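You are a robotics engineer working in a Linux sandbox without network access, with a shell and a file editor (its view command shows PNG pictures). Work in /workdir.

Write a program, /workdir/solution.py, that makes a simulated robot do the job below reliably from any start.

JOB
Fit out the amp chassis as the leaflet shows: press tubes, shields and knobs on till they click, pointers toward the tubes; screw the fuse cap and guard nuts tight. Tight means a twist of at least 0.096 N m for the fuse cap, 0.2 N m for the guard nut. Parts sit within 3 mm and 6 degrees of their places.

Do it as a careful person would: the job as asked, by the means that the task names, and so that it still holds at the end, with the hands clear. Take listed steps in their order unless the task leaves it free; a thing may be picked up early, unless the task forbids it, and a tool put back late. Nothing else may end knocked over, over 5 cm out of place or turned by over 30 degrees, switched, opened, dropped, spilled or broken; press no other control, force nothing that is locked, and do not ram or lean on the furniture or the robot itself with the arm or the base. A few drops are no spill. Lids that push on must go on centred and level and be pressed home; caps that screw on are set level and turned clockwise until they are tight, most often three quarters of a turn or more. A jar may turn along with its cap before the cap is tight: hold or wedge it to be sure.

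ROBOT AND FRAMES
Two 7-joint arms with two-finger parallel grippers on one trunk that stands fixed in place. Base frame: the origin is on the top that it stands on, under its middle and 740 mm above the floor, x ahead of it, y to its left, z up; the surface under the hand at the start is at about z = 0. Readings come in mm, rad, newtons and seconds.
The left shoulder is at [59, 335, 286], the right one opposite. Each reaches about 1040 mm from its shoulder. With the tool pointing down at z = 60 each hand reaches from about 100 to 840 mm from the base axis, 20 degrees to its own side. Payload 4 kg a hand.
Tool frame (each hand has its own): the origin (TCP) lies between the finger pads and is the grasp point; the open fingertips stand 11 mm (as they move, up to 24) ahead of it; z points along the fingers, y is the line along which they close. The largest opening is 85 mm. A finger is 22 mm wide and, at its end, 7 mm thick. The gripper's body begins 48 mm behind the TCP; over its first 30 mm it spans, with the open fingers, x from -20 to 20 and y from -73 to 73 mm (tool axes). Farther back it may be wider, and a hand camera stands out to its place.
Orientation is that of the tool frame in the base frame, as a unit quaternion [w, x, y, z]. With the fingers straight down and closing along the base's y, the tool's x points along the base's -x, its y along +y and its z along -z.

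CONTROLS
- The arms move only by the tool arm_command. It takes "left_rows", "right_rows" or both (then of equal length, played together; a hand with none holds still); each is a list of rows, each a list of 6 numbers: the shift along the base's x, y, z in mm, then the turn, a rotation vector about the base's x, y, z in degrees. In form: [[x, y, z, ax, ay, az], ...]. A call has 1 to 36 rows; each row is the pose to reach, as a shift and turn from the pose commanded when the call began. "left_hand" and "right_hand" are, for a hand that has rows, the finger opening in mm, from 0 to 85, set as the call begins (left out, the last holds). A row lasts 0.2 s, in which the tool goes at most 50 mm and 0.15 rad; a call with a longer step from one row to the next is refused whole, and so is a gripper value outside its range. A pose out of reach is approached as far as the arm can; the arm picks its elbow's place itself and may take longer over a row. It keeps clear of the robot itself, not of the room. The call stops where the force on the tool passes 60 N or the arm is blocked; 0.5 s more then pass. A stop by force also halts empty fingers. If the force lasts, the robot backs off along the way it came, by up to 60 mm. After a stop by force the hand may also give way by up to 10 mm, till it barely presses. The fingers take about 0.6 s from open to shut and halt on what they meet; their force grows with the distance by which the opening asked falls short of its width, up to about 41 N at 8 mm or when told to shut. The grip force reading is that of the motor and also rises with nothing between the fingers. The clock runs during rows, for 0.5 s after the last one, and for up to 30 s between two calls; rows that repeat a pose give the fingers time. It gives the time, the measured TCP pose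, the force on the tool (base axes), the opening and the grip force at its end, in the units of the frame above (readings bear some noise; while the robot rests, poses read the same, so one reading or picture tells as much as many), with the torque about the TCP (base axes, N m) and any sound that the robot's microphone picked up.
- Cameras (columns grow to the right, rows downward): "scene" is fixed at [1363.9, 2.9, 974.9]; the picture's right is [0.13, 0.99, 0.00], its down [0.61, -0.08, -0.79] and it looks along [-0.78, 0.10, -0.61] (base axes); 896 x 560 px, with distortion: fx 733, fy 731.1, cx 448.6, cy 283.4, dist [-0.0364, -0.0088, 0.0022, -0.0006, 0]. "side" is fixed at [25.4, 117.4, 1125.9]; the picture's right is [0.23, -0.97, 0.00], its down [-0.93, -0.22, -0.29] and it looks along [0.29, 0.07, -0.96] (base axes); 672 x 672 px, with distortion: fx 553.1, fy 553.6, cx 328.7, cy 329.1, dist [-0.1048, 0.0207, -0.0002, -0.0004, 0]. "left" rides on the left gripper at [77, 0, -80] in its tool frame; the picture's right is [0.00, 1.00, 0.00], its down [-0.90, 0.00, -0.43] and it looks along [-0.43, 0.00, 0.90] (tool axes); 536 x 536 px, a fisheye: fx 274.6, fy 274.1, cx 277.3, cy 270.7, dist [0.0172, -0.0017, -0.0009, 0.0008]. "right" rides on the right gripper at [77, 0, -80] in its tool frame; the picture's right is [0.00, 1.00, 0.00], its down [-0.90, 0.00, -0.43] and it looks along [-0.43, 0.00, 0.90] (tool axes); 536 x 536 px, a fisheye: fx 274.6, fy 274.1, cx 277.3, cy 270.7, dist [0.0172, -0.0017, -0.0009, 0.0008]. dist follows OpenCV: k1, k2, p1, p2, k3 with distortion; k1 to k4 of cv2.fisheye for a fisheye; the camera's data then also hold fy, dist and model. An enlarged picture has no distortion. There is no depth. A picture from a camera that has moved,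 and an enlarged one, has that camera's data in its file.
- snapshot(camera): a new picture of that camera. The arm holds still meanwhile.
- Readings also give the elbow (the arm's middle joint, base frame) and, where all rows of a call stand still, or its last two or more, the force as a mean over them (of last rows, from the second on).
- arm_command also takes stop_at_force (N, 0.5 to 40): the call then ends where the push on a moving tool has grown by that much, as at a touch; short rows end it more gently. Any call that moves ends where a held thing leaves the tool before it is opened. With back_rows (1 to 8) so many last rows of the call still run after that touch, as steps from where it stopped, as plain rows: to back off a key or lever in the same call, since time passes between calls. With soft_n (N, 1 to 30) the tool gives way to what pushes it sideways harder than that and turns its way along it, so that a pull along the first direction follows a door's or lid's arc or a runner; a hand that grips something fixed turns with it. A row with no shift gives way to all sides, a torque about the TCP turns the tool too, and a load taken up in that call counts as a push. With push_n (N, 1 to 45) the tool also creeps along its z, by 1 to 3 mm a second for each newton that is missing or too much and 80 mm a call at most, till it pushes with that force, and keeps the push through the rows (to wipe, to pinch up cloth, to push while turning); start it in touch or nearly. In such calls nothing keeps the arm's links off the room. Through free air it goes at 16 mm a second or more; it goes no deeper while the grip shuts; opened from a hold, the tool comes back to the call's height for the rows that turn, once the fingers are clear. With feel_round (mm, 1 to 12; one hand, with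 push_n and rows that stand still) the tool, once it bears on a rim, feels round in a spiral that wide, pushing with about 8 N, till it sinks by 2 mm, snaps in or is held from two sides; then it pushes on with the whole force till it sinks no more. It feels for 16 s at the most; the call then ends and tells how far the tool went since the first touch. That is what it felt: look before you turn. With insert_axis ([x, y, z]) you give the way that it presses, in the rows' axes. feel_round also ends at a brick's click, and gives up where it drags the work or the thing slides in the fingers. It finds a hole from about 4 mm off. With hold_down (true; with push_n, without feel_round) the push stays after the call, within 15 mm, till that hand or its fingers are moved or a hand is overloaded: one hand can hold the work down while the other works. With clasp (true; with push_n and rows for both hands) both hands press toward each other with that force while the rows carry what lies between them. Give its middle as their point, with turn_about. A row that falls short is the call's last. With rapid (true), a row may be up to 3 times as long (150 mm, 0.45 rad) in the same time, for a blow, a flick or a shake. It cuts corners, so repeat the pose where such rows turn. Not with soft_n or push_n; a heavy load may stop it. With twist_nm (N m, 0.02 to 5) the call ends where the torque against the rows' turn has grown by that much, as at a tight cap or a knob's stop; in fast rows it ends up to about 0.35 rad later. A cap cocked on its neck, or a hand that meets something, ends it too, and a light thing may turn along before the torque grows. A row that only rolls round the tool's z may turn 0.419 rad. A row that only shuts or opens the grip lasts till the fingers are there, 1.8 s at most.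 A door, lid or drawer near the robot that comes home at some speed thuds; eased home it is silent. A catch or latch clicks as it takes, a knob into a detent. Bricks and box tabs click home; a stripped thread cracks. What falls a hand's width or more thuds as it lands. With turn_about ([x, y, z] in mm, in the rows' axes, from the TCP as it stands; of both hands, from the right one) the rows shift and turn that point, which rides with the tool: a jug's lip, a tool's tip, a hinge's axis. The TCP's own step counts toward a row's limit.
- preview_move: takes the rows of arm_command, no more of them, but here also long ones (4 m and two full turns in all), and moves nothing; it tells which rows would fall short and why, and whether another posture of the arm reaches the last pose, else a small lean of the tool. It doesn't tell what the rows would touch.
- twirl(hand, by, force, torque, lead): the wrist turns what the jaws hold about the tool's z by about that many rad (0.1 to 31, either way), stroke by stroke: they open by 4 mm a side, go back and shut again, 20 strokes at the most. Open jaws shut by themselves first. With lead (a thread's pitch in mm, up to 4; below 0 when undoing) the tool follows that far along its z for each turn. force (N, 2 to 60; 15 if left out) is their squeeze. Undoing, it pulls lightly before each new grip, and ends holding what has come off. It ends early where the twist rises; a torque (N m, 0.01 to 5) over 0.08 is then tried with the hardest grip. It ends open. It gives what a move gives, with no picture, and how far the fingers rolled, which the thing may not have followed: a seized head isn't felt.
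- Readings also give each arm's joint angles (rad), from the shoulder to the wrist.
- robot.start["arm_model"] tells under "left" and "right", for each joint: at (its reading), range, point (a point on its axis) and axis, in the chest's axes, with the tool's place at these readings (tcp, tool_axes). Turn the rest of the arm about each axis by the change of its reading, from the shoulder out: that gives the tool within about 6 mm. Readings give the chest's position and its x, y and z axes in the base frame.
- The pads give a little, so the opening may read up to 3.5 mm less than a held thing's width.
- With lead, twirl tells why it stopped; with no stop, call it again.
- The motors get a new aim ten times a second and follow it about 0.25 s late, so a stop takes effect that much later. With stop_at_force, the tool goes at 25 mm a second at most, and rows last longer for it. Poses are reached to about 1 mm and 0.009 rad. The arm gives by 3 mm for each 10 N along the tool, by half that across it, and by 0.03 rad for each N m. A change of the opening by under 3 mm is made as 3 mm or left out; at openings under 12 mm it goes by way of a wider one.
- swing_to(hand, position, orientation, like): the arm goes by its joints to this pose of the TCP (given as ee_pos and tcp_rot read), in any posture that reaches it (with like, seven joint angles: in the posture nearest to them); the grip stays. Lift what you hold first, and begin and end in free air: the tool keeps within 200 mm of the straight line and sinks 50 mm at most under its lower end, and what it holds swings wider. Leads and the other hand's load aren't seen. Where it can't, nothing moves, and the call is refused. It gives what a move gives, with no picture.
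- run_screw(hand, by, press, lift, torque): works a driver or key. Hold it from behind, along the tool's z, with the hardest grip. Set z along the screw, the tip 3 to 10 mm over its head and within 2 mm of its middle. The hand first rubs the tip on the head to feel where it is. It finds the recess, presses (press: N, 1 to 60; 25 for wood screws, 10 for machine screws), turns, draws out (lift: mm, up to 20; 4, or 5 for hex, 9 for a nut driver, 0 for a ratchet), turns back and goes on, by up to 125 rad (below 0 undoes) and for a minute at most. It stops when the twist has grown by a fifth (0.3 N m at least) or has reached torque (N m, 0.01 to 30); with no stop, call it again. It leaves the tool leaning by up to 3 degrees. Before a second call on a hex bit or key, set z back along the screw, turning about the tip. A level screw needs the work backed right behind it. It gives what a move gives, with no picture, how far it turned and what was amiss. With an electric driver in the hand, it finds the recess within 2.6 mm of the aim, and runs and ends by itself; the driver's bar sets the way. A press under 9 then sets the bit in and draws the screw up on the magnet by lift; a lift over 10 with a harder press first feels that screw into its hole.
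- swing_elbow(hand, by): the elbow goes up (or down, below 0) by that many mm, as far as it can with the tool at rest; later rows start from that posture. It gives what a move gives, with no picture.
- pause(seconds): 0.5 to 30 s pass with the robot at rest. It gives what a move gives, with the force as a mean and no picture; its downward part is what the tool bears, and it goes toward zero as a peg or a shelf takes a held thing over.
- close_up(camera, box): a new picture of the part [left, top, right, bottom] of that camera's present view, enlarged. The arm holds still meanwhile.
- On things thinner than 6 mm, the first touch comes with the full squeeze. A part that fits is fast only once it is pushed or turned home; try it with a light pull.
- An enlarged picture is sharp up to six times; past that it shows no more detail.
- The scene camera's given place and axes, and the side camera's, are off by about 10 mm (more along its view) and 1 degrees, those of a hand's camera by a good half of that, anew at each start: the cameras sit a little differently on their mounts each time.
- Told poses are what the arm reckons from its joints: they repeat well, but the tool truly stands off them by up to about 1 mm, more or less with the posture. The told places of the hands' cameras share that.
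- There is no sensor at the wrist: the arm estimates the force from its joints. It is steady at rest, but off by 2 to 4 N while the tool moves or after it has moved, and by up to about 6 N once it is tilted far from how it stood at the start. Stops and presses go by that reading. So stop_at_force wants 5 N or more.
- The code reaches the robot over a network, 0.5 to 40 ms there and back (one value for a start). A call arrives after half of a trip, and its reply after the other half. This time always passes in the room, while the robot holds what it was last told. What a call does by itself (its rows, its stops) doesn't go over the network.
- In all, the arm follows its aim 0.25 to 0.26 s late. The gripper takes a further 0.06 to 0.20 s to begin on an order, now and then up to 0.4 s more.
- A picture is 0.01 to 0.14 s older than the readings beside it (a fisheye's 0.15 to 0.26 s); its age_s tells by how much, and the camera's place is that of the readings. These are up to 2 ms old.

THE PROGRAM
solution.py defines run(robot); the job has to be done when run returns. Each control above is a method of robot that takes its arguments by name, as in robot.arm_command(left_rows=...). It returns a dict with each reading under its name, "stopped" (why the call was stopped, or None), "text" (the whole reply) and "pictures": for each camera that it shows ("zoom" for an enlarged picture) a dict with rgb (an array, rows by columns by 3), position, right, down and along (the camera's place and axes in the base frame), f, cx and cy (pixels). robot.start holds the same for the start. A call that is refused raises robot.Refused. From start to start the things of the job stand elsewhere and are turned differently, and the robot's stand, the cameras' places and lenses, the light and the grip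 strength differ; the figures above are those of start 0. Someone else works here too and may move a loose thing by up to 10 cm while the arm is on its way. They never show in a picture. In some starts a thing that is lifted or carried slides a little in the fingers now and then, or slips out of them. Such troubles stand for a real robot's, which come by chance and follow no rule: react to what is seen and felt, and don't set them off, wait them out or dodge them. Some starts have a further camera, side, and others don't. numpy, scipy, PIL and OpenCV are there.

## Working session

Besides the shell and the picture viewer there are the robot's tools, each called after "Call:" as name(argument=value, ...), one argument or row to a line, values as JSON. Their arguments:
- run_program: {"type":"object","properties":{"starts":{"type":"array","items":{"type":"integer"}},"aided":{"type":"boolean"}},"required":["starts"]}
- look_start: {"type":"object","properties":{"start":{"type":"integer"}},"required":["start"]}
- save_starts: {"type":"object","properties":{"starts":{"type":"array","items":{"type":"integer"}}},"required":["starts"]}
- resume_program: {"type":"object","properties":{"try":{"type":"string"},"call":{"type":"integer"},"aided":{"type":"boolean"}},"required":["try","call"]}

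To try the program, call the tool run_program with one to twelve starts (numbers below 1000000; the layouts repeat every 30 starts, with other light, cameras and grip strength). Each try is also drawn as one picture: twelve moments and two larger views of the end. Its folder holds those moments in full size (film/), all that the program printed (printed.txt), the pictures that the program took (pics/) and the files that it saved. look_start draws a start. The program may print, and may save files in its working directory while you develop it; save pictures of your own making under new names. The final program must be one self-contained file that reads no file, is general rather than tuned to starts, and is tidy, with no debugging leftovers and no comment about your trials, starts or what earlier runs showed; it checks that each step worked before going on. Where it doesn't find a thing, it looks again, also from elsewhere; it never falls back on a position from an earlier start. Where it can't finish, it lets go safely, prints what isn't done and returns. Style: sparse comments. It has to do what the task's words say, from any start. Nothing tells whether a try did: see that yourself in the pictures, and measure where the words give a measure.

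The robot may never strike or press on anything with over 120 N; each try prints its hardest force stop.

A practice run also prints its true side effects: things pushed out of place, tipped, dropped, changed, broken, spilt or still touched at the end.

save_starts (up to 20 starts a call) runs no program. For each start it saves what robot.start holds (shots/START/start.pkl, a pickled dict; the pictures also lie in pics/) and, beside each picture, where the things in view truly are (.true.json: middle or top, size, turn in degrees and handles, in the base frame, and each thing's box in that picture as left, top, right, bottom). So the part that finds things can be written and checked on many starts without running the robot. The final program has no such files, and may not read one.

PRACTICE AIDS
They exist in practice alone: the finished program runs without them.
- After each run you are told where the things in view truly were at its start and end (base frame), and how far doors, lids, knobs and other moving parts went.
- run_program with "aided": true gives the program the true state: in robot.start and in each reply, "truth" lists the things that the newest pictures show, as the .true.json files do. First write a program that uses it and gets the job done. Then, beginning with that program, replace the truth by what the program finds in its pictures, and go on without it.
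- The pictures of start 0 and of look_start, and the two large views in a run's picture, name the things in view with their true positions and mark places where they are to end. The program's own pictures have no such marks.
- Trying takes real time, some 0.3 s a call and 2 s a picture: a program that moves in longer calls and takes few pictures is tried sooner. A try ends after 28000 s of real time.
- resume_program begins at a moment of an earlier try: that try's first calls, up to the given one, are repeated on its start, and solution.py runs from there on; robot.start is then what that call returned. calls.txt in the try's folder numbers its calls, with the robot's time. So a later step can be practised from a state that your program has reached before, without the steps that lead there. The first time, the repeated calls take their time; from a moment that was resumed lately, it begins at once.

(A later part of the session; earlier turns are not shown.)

```bash
cd /workdir; ls runs/029_start1020; ls runs/029_start1020/film; for s in 1020 1022 1023 1024 1025 1027 1028 1029 1030 1031 1035 1040; do echo "== $s"; cat runs/029_start$s/printed.txt | tail -12; tail -1 runs/029_start$s/calls.txt | cut -c1-150; done
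```

```text
calls.txt
film
film.png
pics
printed.txt
solution.py
00_0s.png
01_64s.png
02_123s.png
03_230s.png
04_363s.png
05_566s.png
06_842s.png
07_1038s.png
08_1287s.png
09_1680s.png
10_2069s.png
11_2431s.png
== 1020
the guard nut slipped out of the fingers
the guard nut slipped out of the fingers
All parts are fitted.
991 2431.3 s swing_to
== 1022
the shield is not where it was
All parts are fitted.
1060 2680.6 s swing_to
== 1023
All parts are fitted.
968 2421.3 s swing_to
== 1024
All parts are fitted.
986 2460.8 s swing_to
== 1025
the guard nut slipped out of the fingers
the guard nut slipped out of the fingers
the knob slipped out of the fingers
the knob slipped out of the fingers
All parts are fitted.
1413 3563.7 s swing_to
== 1027
the fingers missed the knob
All parts are fitted.
941 2297.3 s swing_to
== 1028
All parts are fitted.
1053 2646.5 s swing_to
== 1029
there is no way to take the next part
there is no way to take the next part
there is no way to take the next part
there is no way to take the next part
there is no way to take the next part
there is no way to take the next part
there is no way to take the next part
there is no way to take the next part
there is no way to take the next part
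there is no way to take the next part
there is no way to take the next part
Not done: guard nut, preamp tube, preamp tube, preamp tube, shield, shield, shield, fuse, fuse cap, knob, knob, knob
1110 2952.4 s swing_to
== 1030
the guard nut slipped out of the fingers
the fingers missed the guard nut
All parts are fitted.
1113 2737.4 s swing_to
== 1031
All parts are fitted.
990 2492.2 s swing_to
== 1035
All parts are fitted.
1033 2602.3 s swing_to
== 1040
All parts are fitted.
998 2468.1 s swing_to
```

```bash
cd /workdir/dev; cat p6_plan.py
```

```text
# ---------------------------------------------------------------- plans

# In the leaflet's order: places on the chassis, then heights of the part's foot: when it is home, where it rests before
# it is pressed or screwed, where it may catch on a ledge, and from where it is lowered; last, the tool's greatest slant.
Seat = collections.namedtuple("Seat", "places home rest ledge over slant")
SEATS = {"power tube": Seat(OCTALS[1::-1], 55.5, 56.5, 66, 84, 62), "rectifier": Seat(OCTALS[2:], 55.5, 56.5, 66, 84, 62),
         "guard": Seat(OCTALS[1:2], 54.5, 54.5, 74, 175, 0), "guard nut": Seat(STUDS, 56.5, 62.5, 74, 90, 45),
         "preamp tube": Seat(COLLARS, 55.5, 56.5, 66, 88, 62), "shield": Seat(COLLARS, 55, 56, 70, 130, 62),
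         "fuse": Seat([HOLDER], 63, 63, 72, 90, 62), "fuse cap": Seat([HOLDER], 68.5, 71.5, 77.5, 100, 52),
         "knob": Seat(SHAFTS, 58.5, 59.5, 69, 86, 30)}
THREADED, CLICKING, TIGHT = ("guard nut", "fuse cap"), ("power tube", "rectifier", "preamp tube", "shield", "knob"), 0.21

# Where the pads may close: lowest and highest point along the axis, width, cost, and turns about the axis.
BANDS = {"power tube": [(39, 80, 29.5, 0, [0]), (14, 36, 32.6, 1, [0])],
         "rectifier": [(52, 78, 37.6, 0, [0]), (14, 37, 32.6, 1, [0])],
         "preamp tube": [(9, 47, 21, 0, [0])], "shield": [(16, 60, 31.5, 0, [0]), (1, 18, 32, 2, [0])],
         "guard nut": [(7, 13, 25, 0, [0]), (2, 9, 25, 2, [0])],
         "fuse cap": [(4, 23, 24.4, 0, [0])], "fuse": [(18, 32, 6, 0, [0])], "guard": [(99, 115, 46, 0, [90])],
         "knob": [(14, 21, 11.2, 0, [0, 180]), (2, 12, 23, 1, [0, 25, -25, 180, 155, 205]), (6, 21, 32, 3, [90, 270])]}

PLAY, SHAKY = 8, 10

# A hold is a part's pose in the tool frame.
Hold = collections.namedtuple("Hold", "pose width slant cost")
Grasp = collections.namedtuple("Grasp", "cost hold tool opening reached")
Plan = collections.namedtuple("Plan", "cost arm part grasp onward")


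class Goal:
    """The poses of a part that will do, and how far it is lowered to them."""

    def __init__(self, poses, rise=30, slant=180, screwed=False):
        self.poses, self.rise, self.slant, self.screwed, self.ways = poses, rise, slant, screwed, {}

    def rolled(self, T, degrees):
        """The pose turned clockwise about the upright through the goal."""
        middle = self.poses[0, :3, 3]
        return frame(middle, turn(UP, -degrees)) @ frame(-middle) @ T


def backed(T, by):
    return T @ frame((0, 0, -by))


def lifted(T, by):
    return frame((0, 0, by)) @ T


def tilt(T):
    return angle(T[..., :3, 2], -UP)


def symmetries(kind):
    turns = spins({"knob": 360, "guard": 180, "guard nut": 6}.get(kind, 15))
    return np.vstack([turns, turns @ frame((0, 0, 32), DOWN)]) if kind == "fuse" else turns


def hand_gap(poses, width, things):
    """The least gap between the gripper and the things, for each tool pose."""
    balls = hand_balls(round(min(width, 85)))
    return clearance(balls[:, :3] @ poses[..., :3, :3].swapaxes(-1, -2) + poses[..., None, :3, 3], balls[:, 3], things, 8)


@functools.cache
def holds(kind):
    """Ways to hold a part: by its sides, with the tool at a slant to its axis, or by its ends."""
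    out, part = [], Thing(kind, np.eye(4))
    slants = (15, 30, 38, 45, 52, 60, 75, 90, 110, 135, 150, 165)[:0 if kind == "guard" else 8 if kind in SMALL else None]
    for low, high, width, extra, turns in BANDS[kind]:
        heights, end = np.linspace(low, high, 30), tip(width)
        levels = np.linspace(low + 4, high - 4, int((high - low) / 14) + 2 - (high - low < 11))
        for slant, depth, level, yaw in itertools.product((0, *slants, *-vec(*slants)), (3.5, 7, 13), levels, turns):
            R = turn((0, 1, 0), slant) @ DOWN @ turn(UP, yaw)
            T = frame(vec(0, 0, end - depth) - R @ (3 * (kind == "knob" and yaw % 180 == 90), 0, level), R)
            x, _, z = apply(T, heights[:, None] * UP).T
            touch = heights[(np.abs(x) < 10) & (z < end - 1.5) & (z > end - 36)]
            if len(touch) and np.ptp(touch) > min(11, 0.55 * (high - low)):
                short = 1 - min(1, np.ptp(touch) / min(24, high - low))
                uneven = abs(touch.mean() - part.high[2] * 0.6) / 40 + min(abs(slant), 30) / (15 if kind in SMALL else 60)
                out.append(Hold(T, width, abs(slant), extra + 2 * short + uneven))
    for side, level in itertools.product((-1, 1), (29, 26, 22)) if kind == "fuse" else ():
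        R = turn((0, 1, 0), 60 * side) @ DOWN
        out.append(Hold(frame(vec(-11 * side, 0, tip(6)) - R @ (1.9 * side, 0, level), R), 6, 60, 9 - level / 8))
    if part.high[2] < 70:
        yaws = range(0, 360, 45) if kind == "knob" else (0, 7.5)
        for depth, aside, side, yaw in itertools.product((4, 8, 14), (0, -4, 4, -8, 8), (90, -90), yaws):
            R = turn((1, 0, 0), side) @ turn(UP, yaw)
            T = frame(vec(aside, 0, tip(part.high[2]) - depth) - R @ part.middle, R)
            out.append(Hold(T, part.high[2], 180, 2.5 + abs(aside) / 6 + 3 / depth + SHAKY * (kind == "preamp tube")))
    return [hold for hold in out if hand_gap(inv(hold.pose)[None], hold.width + 1, [part])[0] > -1.2]


def low_holds(part):
    """Ways to hold a small part that has tumbled: the pads close level and reach down to the ground."""
    P, out = apply(part.pose, np.vstack([points for _, points in PIECES[part.kind]])), []
    along = np.degrees(np.arctan2(part.axis[1], part.axis[0]))
    for yaw in range(0, 360, 30 if part.axis[2] < -0.95 else 90 if abs(part.axis[2]) < 0.2 else 180):
        level = flat_frame(*part.middle[:2], along + yaw, P[:, 2].min())
        L = apply(inv(level), P)
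        low, high = L[:, 1].min(), L[:, 1].max()
        touches = [np.linspace(side, side[::-1], 9).reshape(-1, 3) for side in (L[L[:, 1] < low + 0.7], L[L[:, 1] > high - 0.7])]
        for lean, aside, up in itertools.product(range(-56, 57, 8), range(-12, 13, 3), (1.3, 3.5)):
            tips = frame((aside, (low + high) / 2, up + 11 * abs(np.sin(np.radians(lean)))), turn((0, 1, 0), lean) @ DOWN)
            inside = [apply(inv(tips), touch) for touch in touches]
            cover = min(np.clip(np.minimum(11 - np.abs(x.T[0]), -x.T[2]) / min(4, part.high[1]), 0, 1).mean() for x in inside)
            if cover > 0.2:
                T = inv(level @ backed(tips, tip(high - low))) @ part.pose
                out.append(Hold(T, high - low, 180 if abs(T[1, 2]) > 0.7 else angle(T[:3, 2], -UP), 7 - 6 * cover))
    return out


def grasps(part, things, shaky=False):
    """Tool poses that hold the part and keep clear of the things, the best first."""
    pose = part.pose if part.kind in ("knob", "guard") else axis_frame(part.pose[:3, 3], part.axis)
    tumbled = part.kind in SMALL and part.axis[2] < 0.5
    usual = [h for h in holds(part.kind) if (shaky or h.cost < SHAKY) and not (tumbled and part.kind == "knob" and h.width == 32)]
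    options = clear_grasps(pose @ symmetries(part.kind), usual, things)
    # A part that has tumbled turns into line as the pads close on it.
    for skew, ways in itertools.product((0, 0.2, -0.2), [low_holds(part)] if tumbled else []):
        options += clear_grasps(nudged(part.pose, vec(0, 0, 0, 0, 0, skew), part.middle)[None], ways, things, 10 * abs(skew))
    return sorted(options, key=lambda grasp: grasp.cost)


def clear_grasps(poses, ways, things, penalty=0):
    out = []
    for width, group in itertools.groupby(ways, lambda hold: hold.width):
        group = list(group)
        T = poses @ np.array([inv(hold.pose) for hold in group])[:, None]
        which, _ = keep = np.nonzero((tilt(T) < 57) & (np.abs(T[..., 2, 1]) < 0.55) & (backed(T, -tip(width))[..., 2, 3] > 1))
        T = T[keep]
        shut = hand_gap(T, width, things)
        which, T, shut = which[shut > 1], T[shut > 1], shut[shut > 1]
        for margin, extra in ((14, penalty), (6, penalty + 0.8)):
            gap = np.minimum(shut, hand_gap(T, width + margin, things))
            cost = extra + 0.5 * np.maximum(0, 4 - gap) + 2 * np.abs(T[:, 2, 1]) + tilt(T) / 80
            out += [Grasp(c + group[k].cost, group[k], t, width + margin, {}) for c, k, t, g in zip(cost, which, T, gap) if g > 1]
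            which, T, shut = which[gap < 3], T[gap < 3], shut[gap < 3]
    return out


def picking(arm, grasp, things, onward=None):
    """The posture from which the arm makes the grasp, best near the one that it goes on to, and its cost."""
    T = grasp.tool
    q, cost = arm.posture([backed(T, 60), T, lifted(T, 70)], things, onward)
    for move, width in ((backed, grasp.opening), (lifted, grasp.hold.width)):
        if q is None or hand_gap(np.array([move(T, by) for by in (6, 15, 30, 45, 60)]), width, things).min() < 0.8:
            return None, np.inf
    return q, cost


def placing(arm, hold, goal, things, least=1.5):
    """The cost, tool pose and first posture with which the arm best lowers a held part to the goal and lets go."""
    T = goal.poses @ inv(hold.pose)
    cost = tilt(T) / 80 + (angle(goal.poses[:, :3, 2], goal.poses[0, :3, 2]) / 18) ** 2
    room = np.where((tilt(T) < 68) & arm.kin.spans(T), 8.0, -9)
    moves = [(lifted, goal.rise * k / 4, 0) for k in range(5)] + [(backed, by, PLAY) for by in (0, 12, 25, 60)]
    for move, by, wider in moves + [(goal.rolled, by, PLAY) for by in (20, -20)] * goal.screwed:
        if (ok := room > least).any():
            room[ok] = np.minimum(room[ok], hand_gap(move(T[ok], by), hold.width + wider, things))
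    cost, options = cost + 0.3 * (8 - room), []
    for k in [k for k in np.argsort(cost) if room[k] > least][:24]:
        after = [goal.rolled(T[k], by) for by in (25, 0, -25)] if goal.screwed else [backed(T[k], 60)]
        q, effort = arm.posture([lifted(T[k], goal.rise), T[k], *after], things)
        options.append((cost[k] + effort, T[k], q))
    return min(options, key=lambda option: option[0], default=(np.inf, None, None))


def best_plan(arms, part, options, goal, things, enough=12):
    """The arm and the grasp that best take the part to the goal, or None."""
    plans, tries = [], collections.Counter()
    for grasp, arm in itertools.product(options, arms):
        hold, key = grasp.hold, (arm, grasp.hold.pose.tobytes())
        if hold.slant > goal.slant or tries[key] > 24 or goal.ways.get(key, [0])[0] == np.inf or not arm.kin.spans(grasp.tool):
            continue
        if grasp.reached.get(arm) is False or tilt(goal.poses @ inv(hold.pose)).min() > 68:
            continue
        tries[key] += 1
        around = things + arm.other.aside
        grasp.reached[arm] = grasp.reached.get(arm) or picking(arm, grasp, around)[0] is not None
        if grasp.reached[arm]:
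            cost, _, onward = goal.ways[key] = goal.ways.get(key) or placing(arm, hold, goal, around)
            if cost < np.inf:
                cost += picking(arm, grasp, around, onward)[1]
                plans.append(Plan(grasp.cost + 0.6 * cost + 0.8 * arm.misses, arm, part, grasp, onward))
        if len(plans) == enough or tries.total() > (120 if plans else 800):
            break
    return min(plans, key=lambda plan: plan.cost, default=None)


def free_spots(near, radius, arms, things):
    """Flat and open places on the table or the felt: some near a point, then some within easy reach of both arms."""
    x, y = next(t for t in things if t.kind == "chassis").pose[:2, 3]
    P = np.array(list(itertools.product(np.arange(130, x + 260, 20), np.arange(y - 480, y + 481, 20), (0, 8))))
    probe = np.vstack([ring(radius * s, 12) for s in (0.3, 0.65, 1)])
    for height, wanted in ((3, 1), (-1.5, -1)):
        gap = np.min([t.distance(P[:, None] + probe + height * UP, 5) for t in things], 0)
        P = P[(wanted * gap > 1).all(1)]
    room = np.min([t.distance(P + 110 * UP, 120) for t in things], 0)
    strain = np.array([np.maximum(0, np.abs(norm(P - arm.kin.shoulder * (1, 1, 0)) - 440) - 130) / 40 for arm in arms])
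    spots = []
    for cost, count in ((norm(P - near) / 150 + strain.min(0), 3), (norm(P - near) / 400 + 2 * strain.max(0), 6)):
        for p in P[np.argsort(cost - room / 20)]:
            spots += [p] * (len(spots) < count and all(norm(p - other) > 90 for other in spots))
    return spots


def rests(part, arms, things):
    """Goals for putting a part down: standing if it can stand, else lying, best with its top toward a shoulder."""
    length, radius = part.high[2], part.high[1]
    spots = free_spots(part.middle, max(length / 2, radius) + 22, arms, things)
    # A squat part rights itself when it is let go at a lean.
    axes = [*ring(1, 8), np.cross(part.pose[2, :3], UP)]
    leans = [frame((0, 0, up), turn(axis, lean)) for lean, up in ((20, 4.5), (35, 8), (35, 14), (45, 12), (45, 16)) for axis in axes]
    upright = np.vstack([spins(15) @ lean for lean in (np.eye(4), *leans * (part.kind in SMALL))])
    yield from (Goal(frame(p) @ upright, slant=110) for p in spots * (part.kind in STANDING))
    lean = {"knob": 125, "guard nut": 82}.get(part.kind, 90)
    lying = np.array([frame((0, 0, radius), turn((0, 1, 0), lean)) @ flat_frame(0, 0, roll, -length / 2) for roll in rolls(part.kind)])
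    for aside, (x, y, z) in itertools.product((0, 50, -50, 100, -100, 180), spots * (part.kind != "guard")):
        yield loosely(flat_frame(x, y, np.degrees(np.arctan2(335 * np.sign(y) - y, 59 - x)) + aside, z) @ lying, part)


def as_it_is(part, arms, things):
    """Goals for putting a part down the way up that it is."""
    lowest = apply(part.pose, part.skin())[:, 2].min()
    spots = free_spots(part.middle, max(part.high[2] / 2, part.high[1]) + 22, arms, things)
    for p, turned in itertools.product(spots, spins(60)):
        yield loosely(frame(p) @ turned @ spins(15)[[0, 1, -1]] @ shifted(part.pose, -vec(*part.middle[:2], lowest)), part)


def loosely(poses, part):
    return Goal(np.vstack([lifted(poses, by) for by in ((0, 5, 11) if part.kind in SMALL else (0, 3))]))


def pushes(part, way, length):
    """First tool poses and strokes with which shut fingers move the part: from behind, or rolling it by its top."""
    skin, across = apply(part.pose, part.skin()), np.cross(UP, way)
    rear = skin[skin @ way < (skin @ way).min() + (4 if abs(part.axis[2]) < 0.9 else 40)].mean(0)
    rear += way * ((skin - rear) @ way).min()
    leans, low, top = (0, 14, -14, 28, -28), max(rear[2] - 5, 3), skin[:, 2].max()
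    for lean, pitch, yaw in itertools.product(leans, leans, (0, 90, 180, 270)):
        room, slant = 17 if yaw % 180 else 14, np.hypot(lean, pitch)
        T = backed(tool_frame(0 * UP, turn(way, lean) @ turn(across, pitch) @ -UP, turn(UP, yaw) @ way), tip(0))
        for aside, level in itertools.product((0, 5, -5, 10, -10), [low + up for up in (0, 5, 10) if not up or low + up < top - 7]):
            overhang = max(0, -T[:3, 2] @ way) * (top - level)
            point = vec(*rear[:2], level + slant / 5) - (room + overhang) * way + aside * across
            yield abs(aside) / 4 + slant / 24 + (level - low) / 5, shifted(T, point), way * (length + room - 11), False
    if length < 20 and abs(part.axis[2]) < 0.2 and abs(part.axis @ way) < 0.3:
        for lean, facing in itertools.product(leans, (1, -1)):
            T = tool_frame(part.middle + UP * (part.high[1] + 2.5 + abs(lean) / 8) - 8 * way, turn(way, lean) @ -UP, facing * across)
            yield 1.5 + abs(lean) / 24, backed(T, tip(0)), 2 * length * way, True


def best_push(arms, part, things, yielding, before):
    """An arm, its first posture, and a push that takes the part to where it can be grasped; longer after pushes before."""
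    skin, firm = apply(part.pose, part.skin()), [t for t in things if t not in yielding]
    if clearance(np.array([[part.middle, part.pose[:3, 3]]]), 0, firm)[0] < -2.5:
        return None
    wall = min((t for t in firm if t.kind != "table"), key=lambda t: t.distance(skin).min())
    lines = [part.axis, np.cross(part.axis, UP)] if part.axis[2] < 0.5 else []
    lines += [w for w in wall.pose[:3, :2].T if all(4 < angle(w, line) < 176 for line in lines)]
    for length, line, sense in itertools.product(np.roll((15, 30, 50, 75, 105, 140, 180), -before), lines, (1, -1)):
        way, steps = sense * unit(line * (1, 1, 0)), np.linspace(0, 1, length // 8 + 2)
        swept = skin + length * steps[:, None, None] * way
        hit = [t for t in things if t.distance(swept).min() < min(t.distance(skin).min(), 0) - 2]
        if any(t in firm for t in hit):
            continue
        costs, starts, strokes, rolls = map(np.array, zip(*pushes(part, way, length)))
        room = np.full(len(starts), 4.0)
        for by, s, near in [(by, 0, [part, *things]) for by in (0, 10, 25, 45)] + [(0, s, firm) for s in steps]:
            T = backed(starts, by)
            T[:, :3, 3] += s * strokes
            room[room > 1] = np.minimum(room[room > 1], hand_gap(T[room > 1], 0, near))
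        order = [k for k in np.argsort(costs - room) if room[k] > 1][:40]
        staying = [t for t in things if t not in hit]
        after = grasps(Thing(part.kind, shifted(part.pose, length * way)), staying)[:60] if order else []
        if sum(picking(arm, grasp, staying + arm.other.aside)[1] < np.inf for grasp in after for arm in arms) < 4:
            continue
        for k, arm in itertools.product(order, arms):
            end = shifted(starts[k], strokes[k])
            q = arm.posture([backed(starts[k], 60), starts[k], end, backed(end, 60)], things + arm.other.aside)[0]
            if q is not None:
                return arm, q, starts[k], strokes[k], rolls[k]
    return None
```

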